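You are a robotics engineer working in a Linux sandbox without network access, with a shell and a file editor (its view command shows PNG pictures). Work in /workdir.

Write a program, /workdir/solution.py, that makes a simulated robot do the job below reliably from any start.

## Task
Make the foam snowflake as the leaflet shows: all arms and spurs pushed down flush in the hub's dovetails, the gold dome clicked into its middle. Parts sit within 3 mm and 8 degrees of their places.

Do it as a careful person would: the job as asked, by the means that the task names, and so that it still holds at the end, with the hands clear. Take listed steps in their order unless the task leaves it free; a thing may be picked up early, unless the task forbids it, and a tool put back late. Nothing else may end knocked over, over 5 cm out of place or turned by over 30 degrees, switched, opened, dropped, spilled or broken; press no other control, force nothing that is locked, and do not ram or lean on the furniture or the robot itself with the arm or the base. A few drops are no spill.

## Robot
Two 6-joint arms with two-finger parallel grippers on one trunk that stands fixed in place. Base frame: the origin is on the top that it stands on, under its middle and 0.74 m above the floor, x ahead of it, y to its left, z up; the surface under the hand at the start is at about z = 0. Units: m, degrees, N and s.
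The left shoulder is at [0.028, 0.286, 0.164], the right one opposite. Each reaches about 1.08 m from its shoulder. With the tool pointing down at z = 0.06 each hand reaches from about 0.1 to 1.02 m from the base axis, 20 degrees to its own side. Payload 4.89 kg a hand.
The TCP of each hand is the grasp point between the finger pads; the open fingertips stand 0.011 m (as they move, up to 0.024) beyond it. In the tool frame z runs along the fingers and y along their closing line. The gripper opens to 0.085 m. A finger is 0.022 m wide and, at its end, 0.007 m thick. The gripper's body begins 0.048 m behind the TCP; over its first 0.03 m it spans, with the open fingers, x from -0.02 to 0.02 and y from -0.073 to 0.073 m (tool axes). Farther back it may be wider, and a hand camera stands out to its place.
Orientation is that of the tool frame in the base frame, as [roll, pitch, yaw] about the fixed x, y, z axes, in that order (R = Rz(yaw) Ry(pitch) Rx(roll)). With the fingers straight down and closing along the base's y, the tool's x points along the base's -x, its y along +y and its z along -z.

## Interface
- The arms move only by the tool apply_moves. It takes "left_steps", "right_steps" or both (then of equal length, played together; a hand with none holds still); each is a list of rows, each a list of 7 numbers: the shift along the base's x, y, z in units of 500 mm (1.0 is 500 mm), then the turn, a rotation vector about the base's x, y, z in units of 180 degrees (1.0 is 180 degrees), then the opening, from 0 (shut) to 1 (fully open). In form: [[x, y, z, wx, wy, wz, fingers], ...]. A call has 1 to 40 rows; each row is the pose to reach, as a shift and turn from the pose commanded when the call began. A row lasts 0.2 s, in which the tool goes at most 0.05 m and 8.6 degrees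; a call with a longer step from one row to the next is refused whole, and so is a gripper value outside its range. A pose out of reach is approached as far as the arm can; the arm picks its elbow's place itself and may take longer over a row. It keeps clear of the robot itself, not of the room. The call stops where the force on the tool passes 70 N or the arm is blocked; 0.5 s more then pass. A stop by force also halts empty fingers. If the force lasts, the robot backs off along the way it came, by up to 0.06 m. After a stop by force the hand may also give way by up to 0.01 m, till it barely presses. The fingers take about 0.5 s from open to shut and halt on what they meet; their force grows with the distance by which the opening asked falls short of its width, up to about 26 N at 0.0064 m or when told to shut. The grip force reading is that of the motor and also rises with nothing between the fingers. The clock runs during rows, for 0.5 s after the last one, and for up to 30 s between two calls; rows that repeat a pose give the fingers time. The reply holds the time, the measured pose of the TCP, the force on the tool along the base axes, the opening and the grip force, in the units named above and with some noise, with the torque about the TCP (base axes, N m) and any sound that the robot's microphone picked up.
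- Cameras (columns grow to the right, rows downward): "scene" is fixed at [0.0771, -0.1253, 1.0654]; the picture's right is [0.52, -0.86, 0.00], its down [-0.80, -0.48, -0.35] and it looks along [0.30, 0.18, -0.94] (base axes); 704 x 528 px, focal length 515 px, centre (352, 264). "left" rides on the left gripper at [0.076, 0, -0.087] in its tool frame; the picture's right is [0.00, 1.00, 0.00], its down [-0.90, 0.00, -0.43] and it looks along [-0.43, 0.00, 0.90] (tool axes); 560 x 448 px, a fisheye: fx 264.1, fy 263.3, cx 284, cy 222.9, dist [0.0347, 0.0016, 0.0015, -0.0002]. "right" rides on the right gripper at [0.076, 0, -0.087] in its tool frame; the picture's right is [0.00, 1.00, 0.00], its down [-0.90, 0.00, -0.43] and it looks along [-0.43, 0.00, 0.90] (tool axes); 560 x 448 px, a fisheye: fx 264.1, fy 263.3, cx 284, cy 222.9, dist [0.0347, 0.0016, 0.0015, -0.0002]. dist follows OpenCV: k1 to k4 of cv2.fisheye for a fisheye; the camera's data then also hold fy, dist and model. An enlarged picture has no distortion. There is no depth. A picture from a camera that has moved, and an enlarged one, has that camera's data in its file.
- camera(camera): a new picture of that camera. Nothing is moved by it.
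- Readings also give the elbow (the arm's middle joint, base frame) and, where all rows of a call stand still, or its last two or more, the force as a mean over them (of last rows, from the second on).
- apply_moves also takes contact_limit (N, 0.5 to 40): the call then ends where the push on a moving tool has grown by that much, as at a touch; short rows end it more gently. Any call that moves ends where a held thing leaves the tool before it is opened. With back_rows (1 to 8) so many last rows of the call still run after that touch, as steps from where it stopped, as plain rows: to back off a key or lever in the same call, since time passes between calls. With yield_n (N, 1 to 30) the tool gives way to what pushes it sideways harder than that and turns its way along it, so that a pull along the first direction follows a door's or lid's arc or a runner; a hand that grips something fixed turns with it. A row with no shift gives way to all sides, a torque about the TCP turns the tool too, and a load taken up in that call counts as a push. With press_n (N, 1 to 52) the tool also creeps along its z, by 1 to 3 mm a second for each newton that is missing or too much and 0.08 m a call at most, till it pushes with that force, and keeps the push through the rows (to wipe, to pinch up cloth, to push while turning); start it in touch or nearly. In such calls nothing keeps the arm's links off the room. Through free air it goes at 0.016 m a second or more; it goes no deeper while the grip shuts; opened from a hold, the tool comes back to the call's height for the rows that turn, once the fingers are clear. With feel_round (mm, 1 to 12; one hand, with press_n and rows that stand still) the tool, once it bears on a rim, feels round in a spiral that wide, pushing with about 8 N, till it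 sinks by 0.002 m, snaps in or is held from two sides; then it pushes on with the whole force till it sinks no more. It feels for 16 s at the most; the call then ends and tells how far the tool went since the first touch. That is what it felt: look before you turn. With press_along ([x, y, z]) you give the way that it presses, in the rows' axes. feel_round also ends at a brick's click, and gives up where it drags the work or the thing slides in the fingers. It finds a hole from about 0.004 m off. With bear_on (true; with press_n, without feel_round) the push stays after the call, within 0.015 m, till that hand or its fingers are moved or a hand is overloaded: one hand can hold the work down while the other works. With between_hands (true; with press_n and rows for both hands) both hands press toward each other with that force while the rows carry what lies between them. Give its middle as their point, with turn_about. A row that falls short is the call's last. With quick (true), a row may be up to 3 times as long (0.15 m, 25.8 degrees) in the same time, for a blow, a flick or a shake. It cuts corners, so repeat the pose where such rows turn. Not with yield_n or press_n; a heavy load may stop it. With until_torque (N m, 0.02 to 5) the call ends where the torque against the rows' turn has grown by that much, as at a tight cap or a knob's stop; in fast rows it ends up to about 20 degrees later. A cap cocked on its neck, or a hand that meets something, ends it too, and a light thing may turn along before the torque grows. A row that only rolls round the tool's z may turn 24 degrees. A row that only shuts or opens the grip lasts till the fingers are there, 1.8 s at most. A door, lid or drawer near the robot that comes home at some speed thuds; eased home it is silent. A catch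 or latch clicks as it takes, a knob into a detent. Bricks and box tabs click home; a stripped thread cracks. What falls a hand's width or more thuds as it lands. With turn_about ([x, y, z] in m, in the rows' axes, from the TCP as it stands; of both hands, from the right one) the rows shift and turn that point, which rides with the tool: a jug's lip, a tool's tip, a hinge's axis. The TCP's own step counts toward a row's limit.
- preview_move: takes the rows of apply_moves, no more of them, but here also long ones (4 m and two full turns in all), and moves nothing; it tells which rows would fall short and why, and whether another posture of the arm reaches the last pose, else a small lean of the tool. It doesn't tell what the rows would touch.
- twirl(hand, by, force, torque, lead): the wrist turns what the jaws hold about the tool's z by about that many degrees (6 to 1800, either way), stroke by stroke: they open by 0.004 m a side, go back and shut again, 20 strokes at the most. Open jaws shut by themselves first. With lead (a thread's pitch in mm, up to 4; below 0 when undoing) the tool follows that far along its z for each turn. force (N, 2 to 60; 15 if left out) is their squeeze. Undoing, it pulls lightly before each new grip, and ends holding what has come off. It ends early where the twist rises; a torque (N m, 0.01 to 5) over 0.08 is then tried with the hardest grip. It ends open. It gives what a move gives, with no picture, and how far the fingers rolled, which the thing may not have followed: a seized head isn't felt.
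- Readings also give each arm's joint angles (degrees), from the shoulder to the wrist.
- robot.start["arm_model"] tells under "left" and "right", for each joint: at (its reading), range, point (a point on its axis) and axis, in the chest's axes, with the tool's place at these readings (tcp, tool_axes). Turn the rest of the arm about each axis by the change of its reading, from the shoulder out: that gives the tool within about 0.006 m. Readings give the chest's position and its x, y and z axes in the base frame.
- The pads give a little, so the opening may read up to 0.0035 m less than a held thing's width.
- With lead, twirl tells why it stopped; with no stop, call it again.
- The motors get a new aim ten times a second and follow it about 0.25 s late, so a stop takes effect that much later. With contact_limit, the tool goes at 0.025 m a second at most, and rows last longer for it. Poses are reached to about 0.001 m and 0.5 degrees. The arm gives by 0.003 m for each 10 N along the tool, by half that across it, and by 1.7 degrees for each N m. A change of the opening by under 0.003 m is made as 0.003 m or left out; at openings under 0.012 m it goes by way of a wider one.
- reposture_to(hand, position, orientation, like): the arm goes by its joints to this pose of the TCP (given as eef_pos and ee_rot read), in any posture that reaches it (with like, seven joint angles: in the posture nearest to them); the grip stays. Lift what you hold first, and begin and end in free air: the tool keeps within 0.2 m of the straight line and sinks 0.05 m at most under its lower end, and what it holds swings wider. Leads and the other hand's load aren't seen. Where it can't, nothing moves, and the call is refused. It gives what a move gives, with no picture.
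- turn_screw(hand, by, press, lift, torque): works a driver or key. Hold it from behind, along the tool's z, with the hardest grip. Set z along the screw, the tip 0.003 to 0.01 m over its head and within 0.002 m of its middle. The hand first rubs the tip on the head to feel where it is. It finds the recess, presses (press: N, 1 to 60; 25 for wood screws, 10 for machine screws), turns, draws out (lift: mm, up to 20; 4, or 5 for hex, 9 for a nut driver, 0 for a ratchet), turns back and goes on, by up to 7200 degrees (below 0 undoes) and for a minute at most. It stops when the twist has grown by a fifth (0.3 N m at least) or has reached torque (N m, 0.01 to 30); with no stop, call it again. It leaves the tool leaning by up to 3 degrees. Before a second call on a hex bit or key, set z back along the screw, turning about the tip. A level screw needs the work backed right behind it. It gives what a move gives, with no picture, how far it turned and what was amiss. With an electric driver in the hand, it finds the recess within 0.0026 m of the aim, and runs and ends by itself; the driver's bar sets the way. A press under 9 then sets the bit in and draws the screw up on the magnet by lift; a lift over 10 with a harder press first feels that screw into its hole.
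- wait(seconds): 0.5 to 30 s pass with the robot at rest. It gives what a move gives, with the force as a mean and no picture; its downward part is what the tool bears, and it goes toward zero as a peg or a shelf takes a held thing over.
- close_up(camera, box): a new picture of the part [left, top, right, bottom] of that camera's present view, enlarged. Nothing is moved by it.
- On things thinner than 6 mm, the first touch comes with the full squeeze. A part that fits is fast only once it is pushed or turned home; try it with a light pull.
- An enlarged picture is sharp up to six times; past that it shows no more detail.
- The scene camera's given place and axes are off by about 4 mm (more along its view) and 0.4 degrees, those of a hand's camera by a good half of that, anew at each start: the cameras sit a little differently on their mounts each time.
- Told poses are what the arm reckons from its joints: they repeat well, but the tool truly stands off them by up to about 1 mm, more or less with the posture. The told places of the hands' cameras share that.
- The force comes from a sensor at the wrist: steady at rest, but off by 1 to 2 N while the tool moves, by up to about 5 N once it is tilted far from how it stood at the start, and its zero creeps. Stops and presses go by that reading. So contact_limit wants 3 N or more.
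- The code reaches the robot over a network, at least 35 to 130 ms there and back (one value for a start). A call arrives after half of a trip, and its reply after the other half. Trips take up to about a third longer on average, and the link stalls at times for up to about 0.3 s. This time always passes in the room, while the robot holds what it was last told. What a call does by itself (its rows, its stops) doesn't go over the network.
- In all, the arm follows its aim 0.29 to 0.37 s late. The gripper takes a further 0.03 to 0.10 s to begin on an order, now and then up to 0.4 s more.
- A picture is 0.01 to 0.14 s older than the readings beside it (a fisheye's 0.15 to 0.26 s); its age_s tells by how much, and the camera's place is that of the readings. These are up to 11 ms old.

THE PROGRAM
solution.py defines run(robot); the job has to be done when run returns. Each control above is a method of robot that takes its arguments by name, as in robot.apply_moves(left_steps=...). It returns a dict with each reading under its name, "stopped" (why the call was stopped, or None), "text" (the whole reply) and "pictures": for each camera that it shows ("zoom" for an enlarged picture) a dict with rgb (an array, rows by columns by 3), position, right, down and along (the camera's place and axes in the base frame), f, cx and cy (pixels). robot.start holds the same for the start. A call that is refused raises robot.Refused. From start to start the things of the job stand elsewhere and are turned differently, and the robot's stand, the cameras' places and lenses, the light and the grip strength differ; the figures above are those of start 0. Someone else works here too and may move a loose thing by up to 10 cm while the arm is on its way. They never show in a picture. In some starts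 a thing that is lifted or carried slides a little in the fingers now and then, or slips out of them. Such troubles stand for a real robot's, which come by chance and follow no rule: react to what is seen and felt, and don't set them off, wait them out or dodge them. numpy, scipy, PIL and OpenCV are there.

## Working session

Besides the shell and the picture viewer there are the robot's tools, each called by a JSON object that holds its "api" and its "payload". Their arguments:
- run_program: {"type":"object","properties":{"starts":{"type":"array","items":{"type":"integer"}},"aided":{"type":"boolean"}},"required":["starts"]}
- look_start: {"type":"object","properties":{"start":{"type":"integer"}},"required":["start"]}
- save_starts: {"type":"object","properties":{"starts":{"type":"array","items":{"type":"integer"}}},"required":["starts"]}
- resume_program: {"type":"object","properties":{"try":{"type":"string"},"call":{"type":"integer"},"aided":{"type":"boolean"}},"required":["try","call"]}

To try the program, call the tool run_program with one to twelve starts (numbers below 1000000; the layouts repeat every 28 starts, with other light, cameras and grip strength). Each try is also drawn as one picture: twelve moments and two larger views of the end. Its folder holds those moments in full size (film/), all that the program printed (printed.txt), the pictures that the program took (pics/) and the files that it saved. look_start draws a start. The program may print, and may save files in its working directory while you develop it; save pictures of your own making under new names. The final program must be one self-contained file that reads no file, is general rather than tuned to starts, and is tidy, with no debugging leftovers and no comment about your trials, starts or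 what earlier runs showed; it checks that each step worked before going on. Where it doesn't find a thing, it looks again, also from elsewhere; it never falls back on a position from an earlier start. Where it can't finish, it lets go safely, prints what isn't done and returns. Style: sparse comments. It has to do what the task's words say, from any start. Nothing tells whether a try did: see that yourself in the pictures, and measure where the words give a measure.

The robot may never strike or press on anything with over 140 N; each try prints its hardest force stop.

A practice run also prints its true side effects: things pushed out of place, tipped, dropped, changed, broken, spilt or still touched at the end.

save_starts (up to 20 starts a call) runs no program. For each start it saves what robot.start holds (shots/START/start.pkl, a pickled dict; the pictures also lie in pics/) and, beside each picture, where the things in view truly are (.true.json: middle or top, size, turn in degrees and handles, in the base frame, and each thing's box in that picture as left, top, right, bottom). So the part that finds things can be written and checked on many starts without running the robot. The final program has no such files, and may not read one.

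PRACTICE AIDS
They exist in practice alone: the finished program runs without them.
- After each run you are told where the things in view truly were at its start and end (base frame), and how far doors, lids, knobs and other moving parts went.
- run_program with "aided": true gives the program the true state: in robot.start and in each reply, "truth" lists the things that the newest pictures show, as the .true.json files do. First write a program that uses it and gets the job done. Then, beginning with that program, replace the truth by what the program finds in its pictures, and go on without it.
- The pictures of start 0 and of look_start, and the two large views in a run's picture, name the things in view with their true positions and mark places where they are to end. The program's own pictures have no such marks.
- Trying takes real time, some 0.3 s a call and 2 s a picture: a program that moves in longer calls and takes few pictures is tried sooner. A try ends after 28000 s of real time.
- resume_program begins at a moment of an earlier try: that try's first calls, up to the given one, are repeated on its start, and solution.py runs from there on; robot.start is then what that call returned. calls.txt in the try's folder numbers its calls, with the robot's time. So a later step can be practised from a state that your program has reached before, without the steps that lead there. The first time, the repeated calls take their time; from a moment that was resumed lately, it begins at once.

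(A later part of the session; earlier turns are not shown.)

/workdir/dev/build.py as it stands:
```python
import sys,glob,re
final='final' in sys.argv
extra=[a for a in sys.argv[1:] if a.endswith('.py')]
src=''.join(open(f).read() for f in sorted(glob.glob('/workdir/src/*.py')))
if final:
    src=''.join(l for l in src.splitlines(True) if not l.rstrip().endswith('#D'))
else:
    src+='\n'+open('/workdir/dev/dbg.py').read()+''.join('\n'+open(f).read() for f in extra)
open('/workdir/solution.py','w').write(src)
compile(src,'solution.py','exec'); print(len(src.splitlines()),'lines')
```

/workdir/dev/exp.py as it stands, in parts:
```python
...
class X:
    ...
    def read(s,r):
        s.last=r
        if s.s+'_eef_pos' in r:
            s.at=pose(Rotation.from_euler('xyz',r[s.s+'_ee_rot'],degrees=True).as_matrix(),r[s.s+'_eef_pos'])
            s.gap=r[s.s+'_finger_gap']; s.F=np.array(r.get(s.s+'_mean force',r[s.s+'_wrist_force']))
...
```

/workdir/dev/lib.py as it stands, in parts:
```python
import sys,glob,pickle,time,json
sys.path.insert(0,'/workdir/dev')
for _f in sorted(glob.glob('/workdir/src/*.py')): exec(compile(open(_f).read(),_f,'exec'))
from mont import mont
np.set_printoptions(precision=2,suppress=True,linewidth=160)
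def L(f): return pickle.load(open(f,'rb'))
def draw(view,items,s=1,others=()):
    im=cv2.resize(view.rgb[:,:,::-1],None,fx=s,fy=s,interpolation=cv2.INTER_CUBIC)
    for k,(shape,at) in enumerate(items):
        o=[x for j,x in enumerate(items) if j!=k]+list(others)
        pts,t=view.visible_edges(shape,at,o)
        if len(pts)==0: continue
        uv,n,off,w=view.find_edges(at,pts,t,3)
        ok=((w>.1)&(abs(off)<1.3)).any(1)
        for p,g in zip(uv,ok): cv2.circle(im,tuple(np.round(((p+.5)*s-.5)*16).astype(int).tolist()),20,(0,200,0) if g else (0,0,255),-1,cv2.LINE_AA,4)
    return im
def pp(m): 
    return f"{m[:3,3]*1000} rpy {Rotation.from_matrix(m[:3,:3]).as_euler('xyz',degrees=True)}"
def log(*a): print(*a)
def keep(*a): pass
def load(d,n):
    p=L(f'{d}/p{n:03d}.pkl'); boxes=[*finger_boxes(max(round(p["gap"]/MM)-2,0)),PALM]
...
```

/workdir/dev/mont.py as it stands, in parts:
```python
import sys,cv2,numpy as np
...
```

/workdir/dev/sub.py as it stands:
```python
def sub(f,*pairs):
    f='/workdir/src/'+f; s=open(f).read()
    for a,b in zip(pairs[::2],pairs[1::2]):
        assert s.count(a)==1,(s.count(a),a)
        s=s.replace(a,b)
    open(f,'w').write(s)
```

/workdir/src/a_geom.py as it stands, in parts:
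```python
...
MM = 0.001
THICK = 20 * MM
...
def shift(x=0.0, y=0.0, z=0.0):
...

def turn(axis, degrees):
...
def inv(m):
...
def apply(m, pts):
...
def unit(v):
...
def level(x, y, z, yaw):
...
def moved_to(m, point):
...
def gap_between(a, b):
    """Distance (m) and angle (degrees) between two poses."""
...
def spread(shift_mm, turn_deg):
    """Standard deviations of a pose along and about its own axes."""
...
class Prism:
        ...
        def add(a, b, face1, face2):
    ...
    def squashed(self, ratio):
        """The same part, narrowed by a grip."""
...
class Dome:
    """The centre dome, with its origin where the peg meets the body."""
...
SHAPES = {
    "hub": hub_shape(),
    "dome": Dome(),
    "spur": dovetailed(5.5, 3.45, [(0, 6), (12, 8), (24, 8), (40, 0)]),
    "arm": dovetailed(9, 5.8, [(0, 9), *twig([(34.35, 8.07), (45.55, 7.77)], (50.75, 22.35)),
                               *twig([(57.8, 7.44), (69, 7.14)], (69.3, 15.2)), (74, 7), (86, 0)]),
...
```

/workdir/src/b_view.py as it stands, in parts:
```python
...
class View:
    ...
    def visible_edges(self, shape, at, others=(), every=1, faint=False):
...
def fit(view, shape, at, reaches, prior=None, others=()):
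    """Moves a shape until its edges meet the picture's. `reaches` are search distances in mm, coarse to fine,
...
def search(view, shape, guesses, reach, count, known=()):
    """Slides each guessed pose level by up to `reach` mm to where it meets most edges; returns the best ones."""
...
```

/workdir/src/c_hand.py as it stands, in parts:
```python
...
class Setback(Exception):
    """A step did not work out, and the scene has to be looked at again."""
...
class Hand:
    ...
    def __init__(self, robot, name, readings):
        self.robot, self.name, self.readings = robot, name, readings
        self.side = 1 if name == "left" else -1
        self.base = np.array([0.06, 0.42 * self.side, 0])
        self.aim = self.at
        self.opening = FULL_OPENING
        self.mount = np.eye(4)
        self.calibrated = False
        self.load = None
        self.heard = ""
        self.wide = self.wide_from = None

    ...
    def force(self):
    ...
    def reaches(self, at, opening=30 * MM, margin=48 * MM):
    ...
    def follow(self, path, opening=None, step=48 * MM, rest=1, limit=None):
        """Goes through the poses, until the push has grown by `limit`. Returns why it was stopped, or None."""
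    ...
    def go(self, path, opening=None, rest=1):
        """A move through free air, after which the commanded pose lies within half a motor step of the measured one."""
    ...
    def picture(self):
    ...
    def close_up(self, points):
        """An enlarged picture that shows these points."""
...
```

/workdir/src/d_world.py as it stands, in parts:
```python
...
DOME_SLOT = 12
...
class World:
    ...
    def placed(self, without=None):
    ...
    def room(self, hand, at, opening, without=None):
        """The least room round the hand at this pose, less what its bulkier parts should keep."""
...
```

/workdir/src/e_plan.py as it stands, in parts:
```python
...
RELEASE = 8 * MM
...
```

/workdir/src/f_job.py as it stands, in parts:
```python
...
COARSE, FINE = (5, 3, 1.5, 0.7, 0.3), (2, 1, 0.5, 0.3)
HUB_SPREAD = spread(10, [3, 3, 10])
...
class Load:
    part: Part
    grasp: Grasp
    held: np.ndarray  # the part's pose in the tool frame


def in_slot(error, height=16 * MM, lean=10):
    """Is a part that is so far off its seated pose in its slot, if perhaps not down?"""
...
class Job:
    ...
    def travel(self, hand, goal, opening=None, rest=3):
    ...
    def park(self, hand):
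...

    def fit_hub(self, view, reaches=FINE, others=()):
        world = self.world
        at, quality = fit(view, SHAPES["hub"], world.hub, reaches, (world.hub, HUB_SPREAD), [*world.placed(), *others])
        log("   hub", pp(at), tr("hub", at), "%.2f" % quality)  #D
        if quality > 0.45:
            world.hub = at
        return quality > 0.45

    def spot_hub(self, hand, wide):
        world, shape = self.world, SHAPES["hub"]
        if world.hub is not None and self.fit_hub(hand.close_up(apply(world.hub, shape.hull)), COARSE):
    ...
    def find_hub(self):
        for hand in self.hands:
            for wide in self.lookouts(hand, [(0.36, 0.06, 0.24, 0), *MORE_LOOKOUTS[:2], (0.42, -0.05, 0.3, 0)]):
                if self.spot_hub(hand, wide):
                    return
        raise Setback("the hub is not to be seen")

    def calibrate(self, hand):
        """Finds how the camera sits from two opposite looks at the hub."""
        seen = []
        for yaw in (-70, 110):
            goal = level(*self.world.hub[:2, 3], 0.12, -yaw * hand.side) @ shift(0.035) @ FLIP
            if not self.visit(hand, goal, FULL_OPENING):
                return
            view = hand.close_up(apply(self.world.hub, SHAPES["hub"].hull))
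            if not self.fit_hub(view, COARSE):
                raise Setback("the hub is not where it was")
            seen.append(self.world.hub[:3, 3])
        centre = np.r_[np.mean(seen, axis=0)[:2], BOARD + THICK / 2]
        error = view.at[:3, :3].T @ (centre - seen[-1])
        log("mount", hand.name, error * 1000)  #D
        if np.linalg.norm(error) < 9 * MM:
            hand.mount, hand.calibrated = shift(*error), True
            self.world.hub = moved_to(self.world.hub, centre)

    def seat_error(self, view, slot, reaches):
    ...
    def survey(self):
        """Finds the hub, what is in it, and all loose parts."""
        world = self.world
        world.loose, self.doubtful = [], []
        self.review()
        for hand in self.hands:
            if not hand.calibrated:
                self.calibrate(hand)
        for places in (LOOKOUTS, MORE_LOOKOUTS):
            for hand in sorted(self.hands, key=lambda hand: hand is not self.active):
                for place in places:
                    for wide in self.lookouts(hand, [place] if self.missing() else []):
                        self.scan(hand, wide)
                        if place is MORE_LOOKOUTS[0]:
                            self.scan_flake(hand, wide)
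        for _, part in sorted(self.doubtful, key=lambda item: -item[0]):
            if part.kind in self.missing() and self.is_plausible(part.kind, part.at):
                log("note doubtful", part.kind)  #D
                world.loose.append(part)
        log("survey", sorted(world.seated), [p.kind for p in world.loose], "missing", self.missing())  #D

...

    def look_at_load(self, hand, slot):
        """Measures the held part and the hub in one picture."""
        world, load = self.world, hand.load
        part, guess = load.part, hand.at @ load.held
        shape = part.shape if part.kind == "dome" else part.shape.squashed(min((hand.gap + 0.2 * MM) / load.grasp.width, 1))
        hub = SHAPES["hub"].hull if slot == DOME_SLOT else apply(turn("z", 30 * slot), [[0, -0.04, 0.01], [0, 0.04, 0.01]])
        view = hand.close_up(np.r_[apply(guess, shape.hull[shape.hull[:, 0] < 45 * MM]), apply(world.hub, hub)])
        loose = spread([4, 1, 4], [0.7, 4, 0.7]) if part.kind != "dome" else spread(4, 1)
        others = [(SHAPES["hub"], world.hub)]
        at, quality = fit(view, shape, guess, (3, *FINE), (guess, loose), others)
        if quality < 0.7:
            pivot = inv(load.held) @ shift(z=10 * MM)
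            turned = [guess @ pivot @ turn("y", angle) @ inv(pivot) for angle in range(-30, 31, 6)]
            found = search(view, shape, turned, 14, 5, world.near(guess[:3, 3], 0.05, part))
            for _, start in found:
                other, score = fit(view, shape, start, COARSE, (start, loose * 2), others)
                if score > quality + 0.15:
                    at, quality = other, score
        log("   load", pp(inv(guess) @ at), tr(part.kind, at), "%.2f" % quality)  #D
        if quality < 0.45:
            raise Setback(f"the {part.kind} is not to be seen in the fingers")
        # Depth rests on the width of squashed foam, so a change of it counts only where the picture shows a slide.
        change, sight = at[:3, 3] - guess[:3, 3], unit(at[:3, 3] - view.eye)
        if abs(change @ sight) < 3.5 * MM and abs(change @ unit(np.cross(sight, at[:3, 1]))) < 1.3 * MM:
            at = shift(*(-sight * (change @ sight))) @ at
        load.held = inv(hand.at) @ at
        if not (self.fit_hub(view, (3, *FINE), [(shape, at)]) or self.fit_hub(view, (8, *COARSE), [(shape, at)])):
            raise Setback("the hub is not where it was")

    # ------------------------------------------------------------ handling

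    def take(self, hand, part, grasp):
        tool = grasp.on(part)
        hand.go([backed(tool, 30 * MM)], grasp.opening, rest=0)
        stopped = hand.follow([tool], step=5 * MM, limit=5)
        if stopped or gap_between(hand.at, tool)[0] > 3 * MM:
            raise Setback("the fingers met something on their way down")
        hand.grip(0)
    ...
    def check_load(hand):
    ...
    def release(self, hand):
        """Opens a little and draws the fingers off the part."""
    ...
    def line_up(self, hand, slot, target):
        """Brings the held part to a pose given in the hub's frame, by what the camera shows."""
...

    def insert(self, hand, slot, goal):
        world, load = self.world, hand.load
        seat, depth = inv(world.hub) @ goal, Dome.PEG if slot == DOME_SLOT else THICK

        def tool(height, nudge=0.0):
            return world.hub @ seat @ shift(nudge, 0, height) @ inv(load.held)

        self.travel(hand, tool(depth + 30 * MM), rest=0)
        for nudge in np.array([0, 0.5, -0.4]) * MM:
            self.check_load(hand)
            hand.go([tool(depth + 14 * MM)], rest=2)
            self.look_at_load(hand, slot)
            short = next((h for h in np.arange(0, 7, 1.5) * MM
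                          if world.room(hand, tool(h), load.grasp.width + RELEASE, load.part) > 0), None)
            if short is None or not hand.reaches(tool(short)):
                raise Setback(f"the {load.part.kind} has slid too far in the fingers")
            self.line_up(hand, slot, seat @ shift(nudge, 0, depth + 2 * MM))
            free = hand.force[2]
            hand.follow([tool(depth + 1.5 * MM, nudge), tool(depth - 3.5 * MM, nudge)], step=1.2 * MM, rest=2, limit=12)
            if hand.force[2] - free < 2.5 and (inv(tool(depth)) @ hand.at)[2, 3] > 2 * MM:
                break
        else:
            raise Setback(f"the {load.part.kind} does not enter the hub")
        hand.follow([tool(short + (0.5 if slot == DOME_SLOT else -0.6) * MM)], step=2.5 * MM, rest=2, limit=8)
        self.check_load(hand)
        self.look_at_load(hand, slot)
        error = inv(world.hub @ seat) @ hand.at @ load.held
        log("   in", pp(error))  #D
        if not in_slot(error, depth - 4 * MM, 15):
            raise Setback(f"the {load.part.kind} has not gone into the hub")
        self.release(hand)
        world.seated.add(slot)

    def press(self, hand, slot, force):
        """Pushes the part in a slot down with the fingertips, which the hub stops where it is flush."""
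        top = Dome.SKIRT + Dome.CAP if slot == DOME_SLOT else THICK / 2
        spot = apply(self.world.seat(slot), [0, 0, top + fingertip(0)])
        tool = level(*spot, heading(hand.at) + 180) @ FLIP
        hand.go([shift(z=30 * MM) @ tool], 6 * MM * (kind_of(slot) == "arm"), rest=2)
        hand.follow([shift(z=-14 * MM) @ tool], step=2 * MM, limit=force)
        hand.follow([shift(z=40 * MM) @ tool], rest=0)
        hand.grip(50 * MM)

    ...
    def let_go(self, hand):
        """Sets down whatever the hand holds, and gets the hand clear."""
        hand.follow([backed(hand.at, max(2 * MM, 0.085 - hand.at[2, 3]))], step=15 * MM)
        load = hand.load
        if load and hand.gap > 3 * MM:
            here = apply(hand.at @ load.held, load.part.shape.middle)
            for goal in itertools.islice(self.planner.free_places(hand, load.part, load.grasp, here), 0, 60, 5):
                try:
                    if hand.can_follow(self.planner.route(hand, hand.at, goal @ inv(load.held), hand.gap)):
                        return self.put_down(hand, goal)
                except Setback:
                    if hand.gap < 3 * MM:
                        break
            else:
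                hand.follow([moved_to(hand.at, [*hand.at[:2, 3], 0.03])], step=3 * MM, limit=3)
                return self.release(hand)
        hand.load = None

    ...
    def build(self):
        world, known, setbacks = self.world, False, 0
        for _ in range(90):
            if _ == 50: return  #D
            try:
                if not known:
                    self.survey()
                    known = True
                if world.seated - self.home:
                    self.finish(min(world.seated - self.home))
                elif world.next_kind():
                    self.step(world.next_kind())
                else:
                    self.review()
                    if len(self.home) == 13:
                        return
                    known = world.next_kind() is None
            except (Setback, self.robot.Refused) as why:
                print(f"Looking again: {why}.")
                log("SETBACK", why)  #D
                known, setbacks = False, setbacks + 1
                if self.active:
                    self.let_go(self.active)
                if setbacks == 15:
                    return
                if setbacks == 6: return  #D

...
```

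```bash
cd /workdir && cat > /tmp/p.py <<'E'
import sys; sys.path.insert(0,'/workdir/dev')
from sub import sub
sub('c_hand.py',
'''        self.load = None
        self.heard''','''        self.load = None
        self.depth_errors = dict.fromkeys(SHAPES, 0.0)
        self.heard''')
sub('f_job.py',
'''    held: np.ndarray  # the part's pose in the tool frame
''','''    held: np.ndarray  # the part's pose in the tool frame
    sight: np.ndarray = None  # the camera's line of sight to it, likewise
''',
'''    def fit_hub(self, view, reaches=FINE, others=()):
        world = self.world
        at, quality = fit(view, SHAPES["hub"], world.hub, reaches, (world.hub, HUB_SPREAD), [*world.placed(), *others])
''','''    def fit_hub(self, view, reaches=FINE, others=()):
        world, shape = self.world, SHAPES["hub"]
        others = [*world.placed(), *others]
        at, quality = fit(view, shape, world.hub, reaches, (world.hub, HUB_SPREAD), others)
        if quality < 0.7:
            for _, guess in search(view, shape, [world.hub @ turn("z", yaw) for yaw in (-4, 0, 4)], 22, 2):
                other, score = fit(view, shape, guess, COARSE, (guess, HUB_SPREAD), others)
                if score > quality + 0.1:
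                    at, quality = other, score
''',
'''            view = hand.close_up(apply(self.world.hub, SHAPES["hub"].hull))
            if not self.fit_hub(view, COARSE):
                raise Setback("the hub is not where it was")
            seen.append(self.world.hub[:3, 3])
''','''            view = hand.close_up(apply(self.world.hub, 1.1 * SHAPES["hub"].hull))
            if not self.fit_hub(view, COARSE):
                raise Setback("the hub is not where it was")
            seen.append(self.world.hub[:3, 3])
''',
'''        if np.linalg.norm(error) < 9 * MM:
            hand.mount, hand.calibrated = shift(*error), True
            self.world.hub = moved_to(self.world.hub, centre)
''','''        if np.linalg.norm(error) > 20 * MM:
            raise Setback("two looks at the hub do not agree")
        hand.mount, hand.calibrated = shift(*error), True
        self.world.hub = moved_to(self.world.hub, centre)
''')
s=open('/workdir/src/f_job.py').read()
a=s.index('    def look_at_load'); b=s.index('    # ------------------------------------------------------------ handling')
s=s[:a]+'''    def fit_load(self, view, shape, hand):
        """The held part's pose, also if it has slid or swung between the pads, and how well it was seen."""
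        world, load = self.world, hand.load
        guess, others = hand.at @ load.held, [(SHAPES["hub"], world.hub)]
        slack = spread(4, 1) if load.part.kind == "dome" else spread([4, 1, 4], [0.7, 4, 0.7])

        def evidence(result):
            return (result[1] - 0.25) * len(view.visible_edges(shape, result[0], others)[0])

        near = fit(view, shape, guess, (3, *FINE), (guess, slack), others)
        if near[1] > 0.7:
            return near
        pivot = inv(load.held) @ shift(z=10 * MM)
        swung = [guess @ pivot @ turn("y", angle) @ inv(pivot) for angle in range(-30, 31, 6)]
        found = search(view, shape, swung, 14, 5, world.near(guess[:3, 3], 0.05, load.part))
        far = [fit(view, shape, start, COARSE, (start, slack * 2), others) for _, start in found]
        far = [result for result in far if abs((inv(guess) @ result[0])[1, 3]) < 2.5 * MM
               and result[1] > near[1] + 0.12 and evidence(result) > 1.2 * evidence(near)]
        return max(far, key=evidence, default=near)

    def look_at_load(self, hand, slot, needed=0.42):
        """Measures the held part and the hub in one picture."""
        world, load = self.world, hand.load
        kind, shape, guess = load.part.kind, load.part.shape, hand.at @ load.held
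        hub = SHAPES["hub"].hull
        if kind != "dome":
            shape = shape.squashed(min((hand.gap + 0.2 * MM) / load.grasp.width, 1))
            hub = apply(turn("z", 30 * slot), [[0, -0.04, 0.01], [0, 0.04, 0.01]])
        view = hand.close_up(np.r_[apply(guess, shape.hull[shape.hull[:, 0] < 45 * MM]), apply(world.hub, hub)])
        at, quality = self.fit_load(view, shape, hand)
        log("   load", pp(inv(guess) @ at), tr(kind, at), "%.2f" % quality)  #D
        if quality < needed:
            raise Setback(f"the {kind} is not to be seen in the fingers")
        if not self.fit_hub(view, (3, *FINE), [(shape, at)]):
            raise Setback("the hub is not where it was")
        # Depth rests on the width of squashed foam. Its error shows whenever the part has not slid across the view.
        change, sight = at[:3, 3] - guess[:3, 3], unit(at[:3, 3] - view.eye)
        if abs(change @ unit(np.cross(sight, at[:3, 1]))) < 1.5 * MM and gap_between(guess, at)[1] < 4:
            hand.depth_errors[kind] = change @ sight
        load.held = inv(hand.at) @ shift(*(-sight * hand.depth_errors[kind])) @ at
        load.sight = hand.at[:3, :3].T @ sight

'''+s[b:]
a=s.index('    def insert('); b=s.index('    def press(')
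s=s[:a]+'''    def insert(self, hand, slot, goal):
        world, load = self.world, hand.load
        kind, seat = load.part.kind, inv(world.hub) @ goal
        depth = Dome.PEG if slot == DOME_SLOT else THICK

        def tool(height, nudge=0.0):
            return world.hub @ seat @ shift(nudge, 0, height) @ inv(load.held)

        self.travel(hand, tool(depth + 30 * MM), rest=0)
        for nudge in np.array([0, 0, 0.8, -0.8]) * MM:
            self.check_load(hand)
            hand.go([tool(depth + 14 * MM)], rest=2)
            free = hand.force[2]
            self.look_at_load(hand, slot)
            short = next((height for height in np.arange(0, 7, 1.5) * MM
                          if world.room(hand, tool(height), load.grasp.width + RELEASE, load.part) > 0), None)
            if short is None or not hand.reaches(tool(short)):
                raise Setback(f"the {kind} has slid too far in the fingers")
            self.line_up(hand, slot, seat @ shift(nudge, 0, depth + 2.5 * MM))
            stopped = hand.follow([tool(depth + 2 * MM, nudge), tool(0.65 * depth, nudge)], step=1.2 * MM, rest=2, limit=10)
            self.check_load(hand)
            height, push = hand.at[2, 3] - tool(0)[2, 3], hand.force[2] - free
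            if not stopped and push < 3.5 and height < 0.65 * depth + 1.5 * MM:
                break
            # The part stands on the hub, which tells how far from the camera it really is.
            error = np.clip(height - depth + 0.8 * MM + push * 0.1 * MM, -6 * MM, 6 * MM)
            log("note blocked %.1f" % (error * 1000))  #D
            load.held = shift(*(load.sight * error / load.sight[2])) @ load.held
        else:
            raise Setback(f"the {kind} does not enter the hub")
        hand.follow([tool(short + (0.5 if slot == DOME_SLOT else -0.6) * MM)], step=2.5 * MM, rest=2, limit=8)
        self.check_load(hand)
        self.look_at_load(hand, slot, needed=0.3)
        error = inv(world.hub @ seat) @ hand.at @ load.held
        log("   in", pp(error))  #D
        if not in_slot(error, depth - 3 * MM, 15):
            raise Setback(f"the {kind} has not gone into the hub")
        self.release(hand)
        world.seated.add(slot)

'''+s[b:]
open('/workdir/src/f_job.py','w').write(s)
sub('f_job.py',
'''                if not known:
                    self.survey()''','''                if not known:
                    if self.active:
                        self.let_go(self.active)
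                    self.survey()''',
'''                if self.active:
                    self.let_go(self.active)
                if setbacks == 15:''','''                if setbacks == 15:''',
'''        for hand in self.hands:
            if hand.load:
                self.let_go(hand)
        for hand in sorted(self.hands, key=lambda hand: hand is not self.active):
            self.park(hand)
''','''        for hand in sorted(self.hands, key=lambda hand: hand is not self.active):
            for action in [self.let_go] * (hand is self.active) + [self.park]:
                try:
                    action(hand)
                except (Setback, self.robot.Refused) as why:
                    print(f"The {hand.name} hand did not get clear: {why}.")
''',
'''                except Setback:
                    if hand.gap < 3 * MM:''','''                except (Setback, self.robot.Refused):
                    if hand.gap < 3 * MM:''')
E
python /tmp/p.py && python dev/build.py && python - <<'E'
import sys; sys.path.insert(0,'/workdir/dev')
from lib import *
def tr(*a): return ''
class H: pass
for run,n,hub in (('018_start33',10,level(.37419,-.02235,.02921,0)),('018_start32',10,level(.37546,.0263,.02762,0))):
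    j=Job.__new__(Job); j.world=World(); j.world.hub=hub
    t=time.time(); print(j.fit_hub(load('/workdir/runs/'+run,n),COARSE),time.time()-t)
E
```

```text
1595 linesTraceback (most recent call last):
  File "<stdin>", line 7, in <module>
  File "/workdir/src/f_job.py", line 81, in fit_hub
    log("   hub", pp(at), tr("hub", at), "%.2f" % quality)  #D
                          ^^
NameError: name 'tr' is not defined. Did you mean: 'str'?
```

```bash
cd /workdir && echo "def tr(*a): return ''" >> dev/lib.py && python - <<'E'
import sys; sys.path.insert(0,'/workdir/dev')
from lib import *
for run,n,hub in (('018_start33',10,level(.37419,-.02235,.02921,0)),('018_start32',10,level(.37546,.0263,.02762,0))):
    j=Job.__new__(Job); j.world=World(); j.world.hub=hub
    t=time.time(); print(j.fit_hub(load('/workdir/runs/'+run,n),COARSE),time.time()-t)
E
```

```text
   hub [378.27 -16.33  29.33] rpy [ 0.3   0.12 -0.  ]  0.93
True 0.09024333953857422
   hub [377.45  33.38  27.43] rpy [0.05 0.08 0.22]  0.94
True 0.09163808822631836
```

{"api": "run_program", "payload": {"starts": [32,33,34,35,36,39,40,41,43,45,47,48], "aided": true}}

```text
start 32: the program ran to its end; ended at 572 s after 376 calls; force stops 0; side effects: none; picture: runs/019_start32/film.png
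truly, at the start (base frame, m): snowflake arm middle [0.255, 0.351, 0.022], turned 172.0 degrees; snowflake spur middle [0.281, 0.254, 0.022], turned -2.0 degrees; snowflake arm middle [0.241, 0.017, 0.022], turned -30.0 degrees; snowflake spur middle [0.394, -0.073, 0.022], turned 25.0 degrees; snowflake arm middle [0.51, 0.348, 0.022], turned 173.0 degrees; snowflake spur middle [0.434, 0.363, 0.022], turned 87.0 degrees; snowflake arm middle [0.198, -0.279, 0.016], turned -98.0 degrees; snowflake spur middle [0.322, -0.257, 0.022], turned -133.0 degrees; snowflake arm middle [0.424, 0.153, 0.022], turned 176.0 degrees; snowflake spur middle [0.27, 0.111, 0.022], turned 76.0 degrees; snowflake arm middle [0.398, -0.333, 0.022], turned -172.0 degrees; snowflake spur middle [0.291, -0.126, 0.022], turned -114.0 degrees; centre dome middle [0.549, -0.262, 0.028], turned 30.0 degrees; snowflake leaflet middle [0.636, 0.03, 0.145], turned -90.0 degrees; snowflake kit board middle [0.479, 0.03, 0.012], turned -90.0 degrees; snowflake hub middle [0.377, 0.03, 0.022], turned -90.0 degrees
truly, at the end (base frame, m): snowflake arm middle [0.377, 0.122, 0.022], turned 90.0 degrees; snowflake spur middle [0.446, 0.03, 0.022], turned 0.0 degrees; snowflake arm middle [0.296, -0.017, 0.022], turned -150.0 degrees; snowflake spur middle [0.411, 0.09, 0.022], turned 60.0 degrees; snowflake arm middle [0.457, 0.076, 0.022], turned 30.0 degrees; snowflake spur middle [0.308, 0.03, 0.022], turned -180.0 degrees; snowflake arm middle [0.457, -0.016, 0.022], turned -30.0 degrees; snowflake spur middle [0.412, -0.031, 0.022], turned -59.0 degrees; snowflake arm middle [0.297, 0.076, 0.022], turned 150.0 degrees; snowflake spur middle [0.342, 0.09, 0.022], turned 120.0 degrees;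 snowflake arm middle [0.377, -0.063, 0.022], turned -90.0 degrees; snowflake spur middle [0.342, -0.03, 0.022], turned -120.0 degrees; centre dome middle [0.377, 0.03, 0.038], turned 60.0 degrees
The snowflake is complete.

start 33: the program ran to its end; ended at 538 s after 365 calls; force stops 0; side effects: none; picture: runs/019_start33/film.png
truly, at the start (base frame, m): snowflake arm middle [0.491, 0.333, 0.022], turned 62.0 degrees; snowflake spur middle [0.242, 0.019, 0.022], turned 135.0 degrees; snowflake arm middle [0.193, -0.314, 0.018], turned -1.0 degrees; snowflake spur middle [0.218, -0.195, 0.022], turned -173.0 degrees; snowflake arm middle [0.214, 0.158, 0.021], turned -95.0 degrees; snowflake spur middle [0.463, 0.099, 0.022], turned 154.0 degrees; snowflake arm middle [0.366, -0.389, 0.022], turned -71.0 degrees; snowflake spur middle [0.486, -0.07, 0.022], turned 59.0 degrees; snowflake arm middle [0.37, 0.203, 0.022], turned 113.0 degrees; snowflake spur middle [0.374, 0.063, 0.022], turned 180.0 degrees; snowflake arm middle [0.498, -0.367, 0.022], turned 63.0 degrees; snowflake spur middle [0.487, -0.149, 0.022], turned -60.0 degrees; centre dome middle [0.511, -0.22, 0.029], turned -90.0 degrees; snowflake leaflet middle [0.636, -0.02, 0.145], turned -90.0 degrees; snowflake kit board middle [0.479, -0.02, 0.012], turned -90.0 degrees; snowflake hub middle [0.377, -0.02, 0.022], turned -90.0 degrees
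truly, at the end (base frame, m): snowflake arm middle [0.457, 0.026, 0.022], turned 30.0 degrees; snowflake spur middle [0.446, -0.02, 0.022], turned 0.0 degrees; snowflake arm middle [0.377, -0.112, 0.022], turned -90.0 degrees; snowflake spur middle [0.343, 0.04, 0.022], turned 120.0 degrees; snowflake arm middle [0.377, 0.072, 0.022], turned 90.0 degrees; snowflake spur middle [0.342, -0.08, 0.022], turned -120.0 degrees; snowflake arm middle [0.457, -0.066, 0.022], turned -30.0 degrees; snowflake spur middle [0.411, 0.04, 0.022], turned 60.0 degrees; snowflake arm middle [0.297, -0.066, 0.022], turned -150.0 degrees; snowflake spur middle [0.308, -0.02, 0.022], turned 180.0 degrees; snowflake arm middle [0.297, 0.026, 0.022], turned 150.0 degrees; snowflake spur middle [0.412, -0.08, 0.022], turned -60.0 degrees; centre dome middle [0.377, -0.02, 0.038], turned -60.0 degrees
The snowflake is complete.

start 34: the program ran to its end; ended at 594 s after 388 calls; force stops 0; side effects: none; picture: runs/019_start34/film.png
truly, at the start (base frame, m): snowflake arm middle [0.252, 0.303, 0.022], turned 115.0 degrees; snowflake spur middle [0.19, 0.097, 0.01], turned 133.0 degrees; snowflake arm middle [0.195, -0.267, 0.017], turned -126.0 degrees; snowflake spur middle [0.201, -0.117, 0.01], turned -53.0 degrees; snowflake arm middle [0.485, 0.203, 0.022], turned -89.0 degrees; snowflake spur middle [0.178, 0.018, 0.01], turned 173.0 degrees; snowflake arm middle [0.396, -0.055, 0.022], turned -154.0 degrees; snowflake spur middle [0.252, -0.064, 0.022], turned -16.0 degrees; snowflake arm middle [0.469, 0.46, 0.022], turned 65.0 degrees; snowflake spur middle [0.334, 0.439, 0.022], turned -111.0 degrees; snowflake arm middle [0.407, -0.195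, 0.022], turned -106.0 degrees; snowflake spur middle [0.178, -0.05, 0.01], turned 0.0 degrees; centre dome middle [0.473, -0.323, 0.028], turned -11.0 degrees; snowflake leaflet middle [0.636, 0.08, 0.145], turned -90.0 degrees; snowflake kit board middle [0.479, 0.08, 0.012], turned -90.0 degrees; snowflake hub middle [0.377, 0.08, 0.022], turned -90.0 degrees
truly, at the end (base frame, m): snowflake arm middle [0.458, 0.034, 0.022], turned -30.0 degrees; snowflake spur middle [0.342, 0.14, 0.022], turned 120.0 degrees; snowflake arm middle [0.378, 0.172, 0.022], turned 90.0 degrees; snowflake spur middle [0.412, 0.14, 0.022], turned 60.0 degrees; snowflake arm middle [0.298, 0.034, 0.022], turned -150.0 degrees; snowflake spur middle [0.309, 0.08, 0.022], turned -180.0 degrees; snowflake arm middle [0.378, -0.013, 0.022], turned -90.0 degrees; snowflake spur middle [0.446, 0.08, 0.022], turned 0.0 degrees; snowflake arm middle [0.458, 0.127, 0.022], turned 30.0 degrees; snowflake spur middle [0.343, 0.02, 0.022], turned -120.0 degrees; snowflake arm middle [0.297, 0.126, 0.022], turned 150.0 degrees; snowflake spur middle [0.412, 0.02, 0.022], turned -60.0 degrees; centre dome middle [0.377, 0.08, 0.038], turned 50.0 degrees
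The snowflake is complete.

start 35: the program ran to its end; ended at 545 s after 357 calls; force stops 0; side effects: none; picture: runs/019_start35/film.png
truly, at the start (base frame, m): snowflake arm middle [0.234, 0.362, 0.022], turned -38.0 degrees; snowflake spur middle [0.38, 0.213, 0.022], turned 177.0 degrees; snowflake arm middle [0.313, -0.181, 0.022], turned -109.0 degrees; snowflake spur middle [0.342, 0.009, 0.022], turned 162.0 degrees; snowflake arm middle [0.219, 0.17, 0.022], turned 180.0 degrees; snowflake spur middle [0.376, 0.308, 0.022], turned 102.0 degrees; snowflake arm middle [0.22, -0.008, 0.023], turned 177.0 degrees; snowflake spur middle [0.42, -0.076, 0.022], turned 0.0 degrees; snowflake arm middle [0.409, 0.486, 0.022], turned 76.0 degrees; snowflake spur middle [0.501, 0.302, 0.022], turned -103.0 degrees; snowflake arm middle [0.42, -0.153, 0.022], turned 98.0 degrees; snowflake spur middle [0.241, 0.091, 0.022], turned -174.0 degrees; centre dome middle [0.538, -0.186, 0.028], turned -60.0 degrees; snowflake leaflet middle [0.636, 0.13, 0.145], turned -90.0 degrees; snowflake kit board middle [0.479, 0.13, 0.012], turned -90.0 degrees; snowflake hub middle [0.377, 0.13, 0.022], turned -90.0 degrees
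truly, at the end (base frame, m): snowflake arm middle [0.457, 0.084, 0.022], turned -30.0 degrees; snowflake spur middle [0.343, 0.19, 0.022], turned 120.0 degrees; snowflake arm middle [0.377, 0.037, 0.022], turned -90.0 degrees; snowflake spur middle [0.342, 0.07, 0.022], turned -120.0 degrees; snowflake arm middle [0.297, 0.084, 0.022], turned -150.0 degrees; snowflake spur middle [0.411, 0.07, 0.022], turned -60.0 degrees; snowflake arm middle [0.297, 0.176, 0.022], turned 150.0 degrees; snowflake spur middle [0.447, 0.13, 0.022], turned 0.0 degrees; snowflake arm middle [0.458, 0.176, 0.022], turned 30.0 degrees; snowflake spur middle [0.412, 0.19, 0.022], turned 61.0 degrees; snowflake arm middle [0.377, 0.222, 0.022], turned 90.0 degrees; snowflake spur middle [0.308, 0.13, 0.022], turned 180.0 degrees; centre dome middle [0.377, 0.13, 0.038], turned -31.0 degrees
The snowflake is complete.

start 36: the program ran to its end; ended at 613 s after 436 calls; force stops 0; side effects: none; picture: runs/019_start36/film.png
truly, at the start (base frame, m): snowflake arm middle [0.423, 0.234, 0.022], turned 77.0 degrees; snowflake spur middle [0.452, 0.467, 0.022], turned 177.0 degrees; snowflake arm middle [0.199, -0.025, 0.016], turned -84.0 degrees; snowflake spur middle [0.275, -0.018, 0.022], turned -60.0 degrees; snowflake arm middle [0.288, 0.455, 0.022], turned 77.0 degrees; snowflake spur middle [0.347, 0.205, 0.022], turned -99.0 degrees; snowflake arm middle [0.246, 0.09, 0.022], turned 21.0 degrees; snowflake spur middle [0.366, -0.073, 0.022], turned 178.0 degrees; snowflake arm middle [0.462, 0.358, 0.022], turned -95.0 degrees; snowflake spur middle [0.248, 0.176, 0.022], turned 121.0 degrees; snowflake arm middle [0.183, -0.143, 0.016], turned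 140.0 degrees; snowflake spur middle [0.181, -0.225, 0.01], turned -7.0 degrees; centre dome middle [0.538, -0.206, 0.028], turned 59.0 degrees; snowflake leaflet middle [0.636, 0.08, 0.145], turned -90.0 degrees; snowflake kit board middle [0.479, 0.08, 0.012], turned -90.0 degrees; snowflake hub middle [0.377, 0.08, 0.022], turned -90.0 degrees
truly, at the end (base frame, m): snowflake arm middle [0.377, 0.172, 0.022], turned 90.0 degrees; snowflake spur middle [0.446, 0.08, 0.022], turned 1.0 degrees; snowflake arm middle [0.297, 0.126, 0.022], turned 150.0 degrees; snowflake spur middle [0.412, 0.02, 0.022], turned -60.0 degrees; snowflake arm middle [0.457, 0.034, 0.022], turned -30.0 degrees; snowflake spur middle [0.342, 0.02, 0.022], turned -120.0 degrees; snowflake arm middle [0.457, 0.126, 0.022], turned 30.0 degrees; snowflake spur middle [0.343, 0.14, 0.022], turned 121.0 degrees; snowflake arm middle [0.377, -0.012, 0.022], turned -90.0 degrees; snowflake spur middle [0.412, 0.14, 0.022], turned 60.0 degrees; snowflake arm middle [0.297, 0.035, 0.022], turned -150.0 degrees; snowflake spur middle [0.308, 0.08, 0.022], turned 180.0 degrees; centre dome middle [0.377, 0.08, 0.038], turned 90.0 degrees
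Looking again: the arm is not between the fingers.
The snowflake is complete.

start 39: the program ran to its end; ended at 588 s after 379 calls; force stops 0; side effects: none; picture: runs/019_start39/film.png
truly, at the start (base frame, m): snowflake arm middle [0.223, 0.369, 0.022], turned 74.0 degrees; snowflake spur middle [0.264, 0.135, 0.022], turned 158.0 degrees; snowflake arm middle [0.249, -0.416, 0.022], turned 142.0 degrees; snowflake spur middle [0.492, -0.144, 0.022], turned -158.0 degrees; snowflake arm middle [0.362, 0.274, 0.022], turned -61.0 degrees; snowflake spur middle [0.386, 0.109, 0.022], turned 80.0 degrees; snowflake arm middle [0.389, -0.366, 0.022], turned 124.0 degrees; snowflake spur middle [0.29, -0.198, 0.022], turned -161.0 degrees; snowflake arm middle [0.483, 0.318, 0.022], turned 128.0 degrees; snowflake spur middle [0.207, 0.116, 0.01], turned -68.0 degrees; snowflake arm middle [0.502, -0.343, 0.022], turned 101.0 degrees; snowflake spur middle [0.215, 0.026, 0.021], turned 18.0 degrees; centre dome middle [0.511, -0.22, 0.029], turned -90.0 degrees; snowflake leaflet middle [0.636, -0.02, 0.145], turned -90.0 degrees; snowflake kit board middle [0.479, -0.02, 0.012], turned -90.0 degrees; snowflake hub middle [0.377, -0.02, 0.022], turned -90.0 degrees
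truly, at the end (base frame, m): snowflake arm middle [0.459, -0.067, 0.022], turned -30.0 degrees; snowflake spur middle [0.343, 0.04, 0.022], turned 120.0 degrees; snowflake arm middle [0.378, -0.112, 0.022], turned -90.0 degrees; snowflake spur middle [0.309, -0.02, 0.022], turned 180.0 degrees; snowflake arm middle [0.298, -0.066, 0.022], turned -150.0 degrees; snowflake spur middle [0.412, 0.039, 0.022], turned 59.0 degrees; snowflake arm middle [0.458, 0.026, 0.022], turned 30.0 degrees; snowflake spur middle [0.343, -0.08, 0.022], turned -120.0 degrees; snowflake arm middle [0.378, 0.073, 0.022], turned 90.0 degrees; snowflake spur middle [0.412, -0.08, 0.022], turned -60.0 degrees; snowflake arm middle [0.297, 0.027, 0.022], turned 149.0 degrees; snowflake spur middle [0.448, -0.02, 0.022], turned 0.0 degrees; centre dome middle [0.378, -0.02, 0.038], turned -60.0 degrees
The snowflake is complete.

start 40: the program ran to its end; ended at 622 s after 400 calls; force stops 0; side effects: none; picture: runs/019_start40/film.png
truly, at the start (base frame, m): snowflake arm middle [0.191, 0.347, 0.022], turned 5.0 degrees; snowflake spur middle [0.291, 0.363, 0.022], turned 171.0 degrees; snowflake arm middle [0.419, -0.187, 0.022], turned 52.0 degrees; snowflake spur middle [0.146, -0.217, 0.016], turned 36.0 degrees; snowflake arm middle [0.13, -0.004, 0.01], turned -92.0 degrees; snowflake spur middle [0.392, 0.166, 0.022], turned -125.0 degrees; snowflake arm middle [0.311, -0.321, 0.022], turned -95.0 degrees; snowflake spur middle [0.327, -0.13, 0.022], turned -73.0 degrees; snowflake arm middle [0.123, 0.167, 0.01], turned 136.0 degrees; snowflake spur middle [0.387, 0.089, 0.022], turned 60.0 degrees; snowflake arm middle [0.413, -0.298, 0.022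], turned -12.0 degrees; snowflake spur middle [0.448, -0.092, 0.022], turned 11.0 degrees; centre dome middle [0.533, -0.287, 0.028], turned -19.0 degrees; snowflake leaflet middle [0.586, -0.02, 0.145], turned -90.0 degrees; snowflake kit board middle [0.429, -0.02, 0.012], turned -90.0 degrees; snowflake hub middle [0.327, -0.02, 0.022], turned -90.0 degrees
truly, at the end (base frame, m): snowflake arm middle [0.247, 0.026, 0.022], turned 150.0 degrees; snowflake spur middle [0.293, -0.08, 0.022], turned -120.0 degrees; snowflake arm middle [0.327, 0.072, 0.022], turned 90.0 degrees; snowflake spur middle [0.293, 0.04, 0.022], turned 120.0 degrees; snowflake arm middle [0.327, -0.112, 0.022], turned -90.0 degrees; snowflake spur middle [0.258, -0.02, 0.022], turned -179.0 degrees; snowflake arm middle [0.408, -0.066, 0.022], turned -30.0 degrees; snowflake spur middle [0.361, -0.08, 0.022], turned -60.0 degrees; snowflake arm middle [0.247, -0.067, 0.022], turned -150.0 degrees; snowflake spur middle [0.362, 0.04, 0.022], turned 60.0 degrees; snowflake arm middle [0.407, 0.026, 0.022], turned 30.0 degrees; snowflake spur middle [0.396, -0.019, 0.022], turned 1.0 degrees; centre dome middle [0.327, -0.02, 0.038], turned 2.0 degrees
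The snowflake is complete.

start 41: the program ran to its end; ended at 556 s after 396 calls; force stops 0; side effects: none; picture: runs/019_start41/film.png
truly, at the start (base frame, m): snowflake arm middle [0.281, 0.226, 0.022], turned -93.0 degrees; snowflake spur middle [0.215, 0.054, 0.021], turned 15.0 degrees; snowflake arm middle [0.312, -0.345, 0.022], turned -17.0 degrees; snowflake spur middle [0.486, -0.049, 0.022], turned 3.0 degrees; snowflake arm middle [0.423, 0.408, 0.022], turned 162.0 degrees; snowflake spur middle [0.428, 0.337, 0.022], turned -9.0 degrees; snowflake arm middle [0.243, -0.041, 0.022], turned 76.0 degrees; snowflake spur middle [0.349, -0.101, 0.022], turned -19.0 degrees; snowflake arm middle [0.173, 0.281, 0.01], turned 119.0 degrees; snowflake spur middle [0.445, 0.139, 0.022], turned 16.0 degrees; snowflake arm middle [0.397, -0.215, 0.022], turned -15.0 degrees; snowflake spur middle [0.314, -0.174, 0.022], turned 80.0 degrees; centre dome middle [0.428, -0.372, 0.028], turned 94.0 degrees; snowflake leaflet middle [0.636, 0.03, 0.145], turned -90.0 degrees; snowflake kit board middle [0.479, 0.03, 0.012], turned -90.0 degrees; snowflake hub middle [0.377, 0.03, 0.022], turned -90.0 degrees
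truly, at the end (base frame, m): snowflake arm middle [0.297, -0.016, 0.022], turned -150.0 degrees; snowflake spur middle [0.342, 0.091, 0.022], turned 120.0 degrees; snowflake arm middle [0.378, 0.122, 0.022], turned 90.0 degrees; snowflake spur middle [0.308, 0.03, 0.022], turned -180.0 degrees; snowflake arm middle [0.457, -0.016, 0.022], turned -30.0 degrees; snowflake spur middle [0.411, -0.03, 0.022], turned -61.0 degrees; snowflake arm middle [0.298, 0.077, 0.022], turned 150.0 degrees; snowflake spur middle [0.447, 0.03, 0.022], turned 0.0 degrees; snowflake arm middle [0.377, -0.063, 0.022], turned -90.0 degrees; snowflake spur middle [0.412, 0.09, 0.022], turned 60.0 degrees; snowflake arm middle [0.458, 0.077, 0.022], turned 30.0 degrees; snowflake spur middle [0.343, -0.029, 0.022], turned -120.0 degrees; centre dome middle [0.377, 0.03, 0.038], turned 154.0 degrees
Looking again: the spur is not between the fingers.
The snowflake is complete.

start 43: the program ran to its end; ended at 569 s after 385 calls; force stops 0; side effects: none; picture: runs/019_start43/film.png
truly, at the start (base frame, m): snowflake arm middle [0.217, 0.419, 0.022], turned -65.0 degrees; snowflake spur middle [0.178, 0.293, 0.01], turned -7.0 degrees; snowflake arm middle [0.358, -0.369, 0.022], turned -10.0 degrees; snowflake spur middle [0.477, -0.087, 0.022], turned 36.0 degrees; snowflake arm middle [0.5, 0.358, 0.022], turned -18.0 degrees; snowflake spur middle [0.267, 0.006, 0.022], turned -107.0 degrees; snowflake arm middle [0.191, -0.1, 0.018], turned -173.0 degrees; snowflake spur middle [0.433, -0.176, 0.022], turned -63.0 degrees; snowflake arm middle [0.489, 0.148, 0.022], turned 90.0 degrees; snowflake spur middle [0.302, 0.129, 0.022], turned -120.0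 degrees; snowflake arm middle [0.33, -0.213, 0.022], turned 145.0 degrees; snowflake spur middle [0.185, -0.257, 0.01], turned 113.0 degrees; centre dome middle [0.549, -0.23, 0.028], turned -9.0 degrees; snowflake leaflet middle [0.636, 0.03, 0.145], turned -90.0 degrees; snowflake kit board middle [0.479, 0.03, 0.012], turned -90.0 degrees; snowflake hub middle [0.377, 0.03, 0.022], turned -90.0 degrees
truly, at the end (base frame, m): snowflake arm middle [0.457, -0.016, 0.022], turned -30.0 degrees; snowflake spur middle [0.342, 0.09, 0.022], turned 120.0 degrees; snowflake arm middle [0.457, 0.076, 0.022], turned 30.0 degrees; snowflake spur middle [0.411, 0.09, 0.022], turned 60.0 degrees; snowflake arm middle [0.377, -0.063, 0.022], turned -90.0 degrees; snowflake spur middle [0.342, -0.03, 0.022], turned -120.0 degrees; snowflake arm middle [0.297, 0.076, 0.022], turned 150.0 degrees; snowflake spur middle [0.412, -0.03, 0.022], turned -60.0 degrees; snowflake arm middle [0.297, -0.016, 0.022], turned -150.0 degrees; snowflake spur middle [0.308, 0.03, 0.022], turned 180.0 degrees; snowflake arm middle [0.377, 0.122, 0.022], turned 90.0 degrees; snowflake spur middle [0.446, 0.03, 0.022], turned 0.0 degrees; centre dome middle [0.377, 0.03, 0.038], turned 21.0 degrees
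The snowflake is complete.

start 45: the program ran to its end; ended at 576 s after 375 calls; force stops 0; side effects: none; picture: runs/019_start45/film.png
truly, at the start (base frame, m): snowflake arm middle [0.192, 0.288, 0.018], turned 153.0 degrees; snowflake spur middle [0.275, -0.023, 0.022], turned -15.0 degrees; snowflake arm middle [0.501, -0.386, 0.022], turned -108.0 degrees; snowflake spur middle [0.482, -0.3, 0.022], turned -159.0 degrees; snowflake arm middle [0.329, 0.302, 0.022], turned -71.0 degrees; snowflake spur middle [0.267, -0.091, 0.022], turned 110.0 degrees; snowflake arm middle [0.235, -0.293, 0.022], turned 154.0 degrees; snowflake spur middle [0.393, -0.275, 0.022], turned 113.0 degrees; snowflake arm middle [0.303, 0.159, 0.022], turned 0.0 degrees; snowflake spur middle [0.2, 0.092, 0.008], turned -92.0 degrees; snowflake arm middle [0.463, -0.146, 0.022], turned -152.0 degrees; snowflake spur middle [0.342, 0.084, 0.022], turned 29.0 degrees; centre dome middle [0.56, -0.284, 0.028], turned -170.0 degrees; snowflake leaflet middle [0.636, -0.02, 0.145], turned -90.0 degrees; snowflake kit board middle [0.479, -0.02, 0.012], turned -90.0 degrees; snowflake hub middle [0.377, -0.02, 0.022], turned -90.0 degrees
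truly, at the end (base frame, m): snowflake arm middle [0.377, 0.072, 0.022], turned 90.0 degrees; snowflake spur middle [0.447, -0.02, 0.022], turned 0.0 degrees; snowflake arm middle [0.297, 0.026, 0.022], turned 150.0 degrees; snowflake spur middle [0.343, -0.081, 0.022], turned -120.0 degrees; snowflake arm middle [0.377, -0.112, 0.022], turned -90.0 degrees; snowflake spur middle [0.343, 0.039, 0.022], turned 121.0 degrees; snowflake arm middle [0.458, 0.026, 0.022], turned 30.0 degrees; snowflake spur middle [0.308, -0.02, 0.022], turned -180.0 degrees; snowflake arm middle [0.298, -0.067, 0.022], turned -150.0 degrees; snowflake spur middle [0.412, -0.08, 0.022], turned -60.0 degrees; snowflake arm middle [0.458, -0.066, 0.022], turned -30.0 degrees; snowflake spur middle [0.412, 0.04, 0.022], turned 60.0 degrees; centre dome middle [0.377, -0.02, 0.038], turned -140.0 degrees
The snowflake is complete.

start 47: the program ran to its end; ended at 560 s after 399 calls; force stops 0; side effects: none; picture: runs/019_start47/film.png
truly, at the start (base frame, m): snowflake arm middle [0.277, 0.083, 0.022], turned 178.0 degrees; snowflake spur middle [0.221, 0.0, 0.022], turned -74.0 degrees; snowflake arm middle [0.302, -0.211, 0.022], turned 151.0 degrees; snowflake spur middle [0.428, -0.152, 0.022], turned -23.0 degrees; snowflake arm middle [0.367, 0.281, 0.022], turned 85.0 degrees; snowflake spur middle [0.188, 0.257, 0.01], turned -110.0 degrees; snowflake arm middle [0.196, -0.301, 0.016], turned 85.0 degrees; snowflake spur middle [0.188, -0.149, 0.01], turned -180.0 degrees; snowflake arm middle [0.461, 0.096, 0.022], turned 22.0 degrees; snowflake spur middle [0.305, 0.372, 0.022], turned 11.0 degrees; snowflake arm middle [0.412, -0.377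, 0.022], turned -19.0 degrees; snowflake spur middle [0.413, -0.293, 0.022], turned -19.0 degrees; centre dome middle [0.538, -0.283, 0.028], turned -28.0 degrees; snowflake leaflet middle [0.636, -0.02, 0.145], turned -90.0 degrees; snowflake kit board middle [0.479, -0.02, 0.012], turned -90.0 degrees; snowflake hub middle [0.377, -0.02, 0.022], turned -90.0 degrees
truly, at the end (base frame, m): snowflake arm middle [0.378, -0.112, 0.022], turned -90.0 degrees; snowflake spur middle [0.342, -0.08, 0.022], turned -120.0 degrees; snowflake arm middle [0.297, 0.027, 0.022], turned 150.0 degrees; snowflake spur middle [0.446, -0.02, 0.022], turned 0.0 degrees; snowflake arm middle [0.457, 0.027, 0.022], turned 30.0 degrees; snowflake spur middle [0.343, 0.04, 0.022], turned 120.0 degrees; snowflake arm middle [0.377, 0.073, 0.022], turned 90.0 degrees; snowflake spur middle [0.308, -0.02, 0.022], turned -180.0 degrees; snowflake arm middle [0.298, -0.066, 0.022], turned -150.0 degrees; snowflake spur middle [0.412, -0.079, 0.022], turned -60.0 degrees; snowflake arm middle [0.458, -0.066, 0.022], turned -30.0 degrees; snowflake spur middle [0.413, 0.042, 0.022], turned 60.0 degrees; centre dome middle [0.377, -0.02, 0.038], turned 2.0 degrees
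Looking again: the arm is not between the fingers.
The snowflake is complete.

start 48: the program ran to its end; ended at 542 s after 377 calls; force stops 0; side effects: none; picture: runs/019_start48/film.png
truly, at the start (base frame, m): snowflake arm middle [0.125, 0.008, 0.01], turned 42.0 degrees; snowflake spur middle [0.384, 0.119, 0.022], turned -134.0 degrees; snowflake arm middle [0.215, -0.339, 0.022], turned -17.0 degrees; snowflake spur middle [0.149, -0.244, 0.01], turned 55.0 degrees; snowflake arm middle [0.305, 0.366, 0.022], turned 98.0 degrees; snowflake spur middle [0.285, 0.109, 0.022], turned -16.0 degrees; snowflake arm middle [0.206, -0.132, 0.022], turned 52.0 degrees; snowflake spur middle [0.324, -0.221, 0.022], turned -142.0 degrees; snowflake arm middle [0.236, 0.205, 0.022], turned -57.0 degrees; snowflake spur middle [0.228, 0.039, 0.022], turned -94.0 degrees; snowflake arm middle [0.363, -0.349, 0.022], turned -33.0 degrees; snowflake spur middle [0.422, 0.029, 0.022], turned 116.0 degrees; centre dome middle [0.461, -0.22, 0.029], turned -90.0 degrees; snowflake leaflet middle [0.586, -0.02, 0.145], turned -90.0 degrees; snowflake kit board middle [0.429, -0.02, 0.012], turned -90.0 degrees; snowflake hub middle [0.327, -0.02, 0.022], turned -90.0 degrees
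truly, at the end (base frame, m): snowflake arm middle [0.247, -0.066, 0.022], turned -150.0 degrees; snowflake spur middle [0.258, -0.02, 0.022], turned -180.0 degrees; snowflake arm middle [0.248, 0.026, 0.022], turned 150.0 degrees; snowflake spur middle [0.362, 0.04, 0.022], turned 60.0 degrees; snowflake arm middle [0.327, 0.072, 0.022], turned 90.0 degrees; snowflake spur middle [0.397, -0.02, 0.022], turned 0.0 degrees; snowflake arm middle [0.407, 0.026, 0.022], turned 30.0 degrees; snowflake spur middle [0.293, -0.08, 0.022], turned -120.0 degrees; snowflake arm middle [0.328, -0.112, 0.022], turned -90.0 degrees; snowflake spur middle [0.362, -0.08, 0.022], turned -60.0 degrees; snowflake arm middle [0.408, -0.066, 0.022], turned -30.0 degrees; snowflake spur middle [0.292, 0.041, 0.022], turned 120.0 degrees; centre dome middle [0.327, -0.02, 0.038], turned -60.0 degrees
The snowflake is complete.
```

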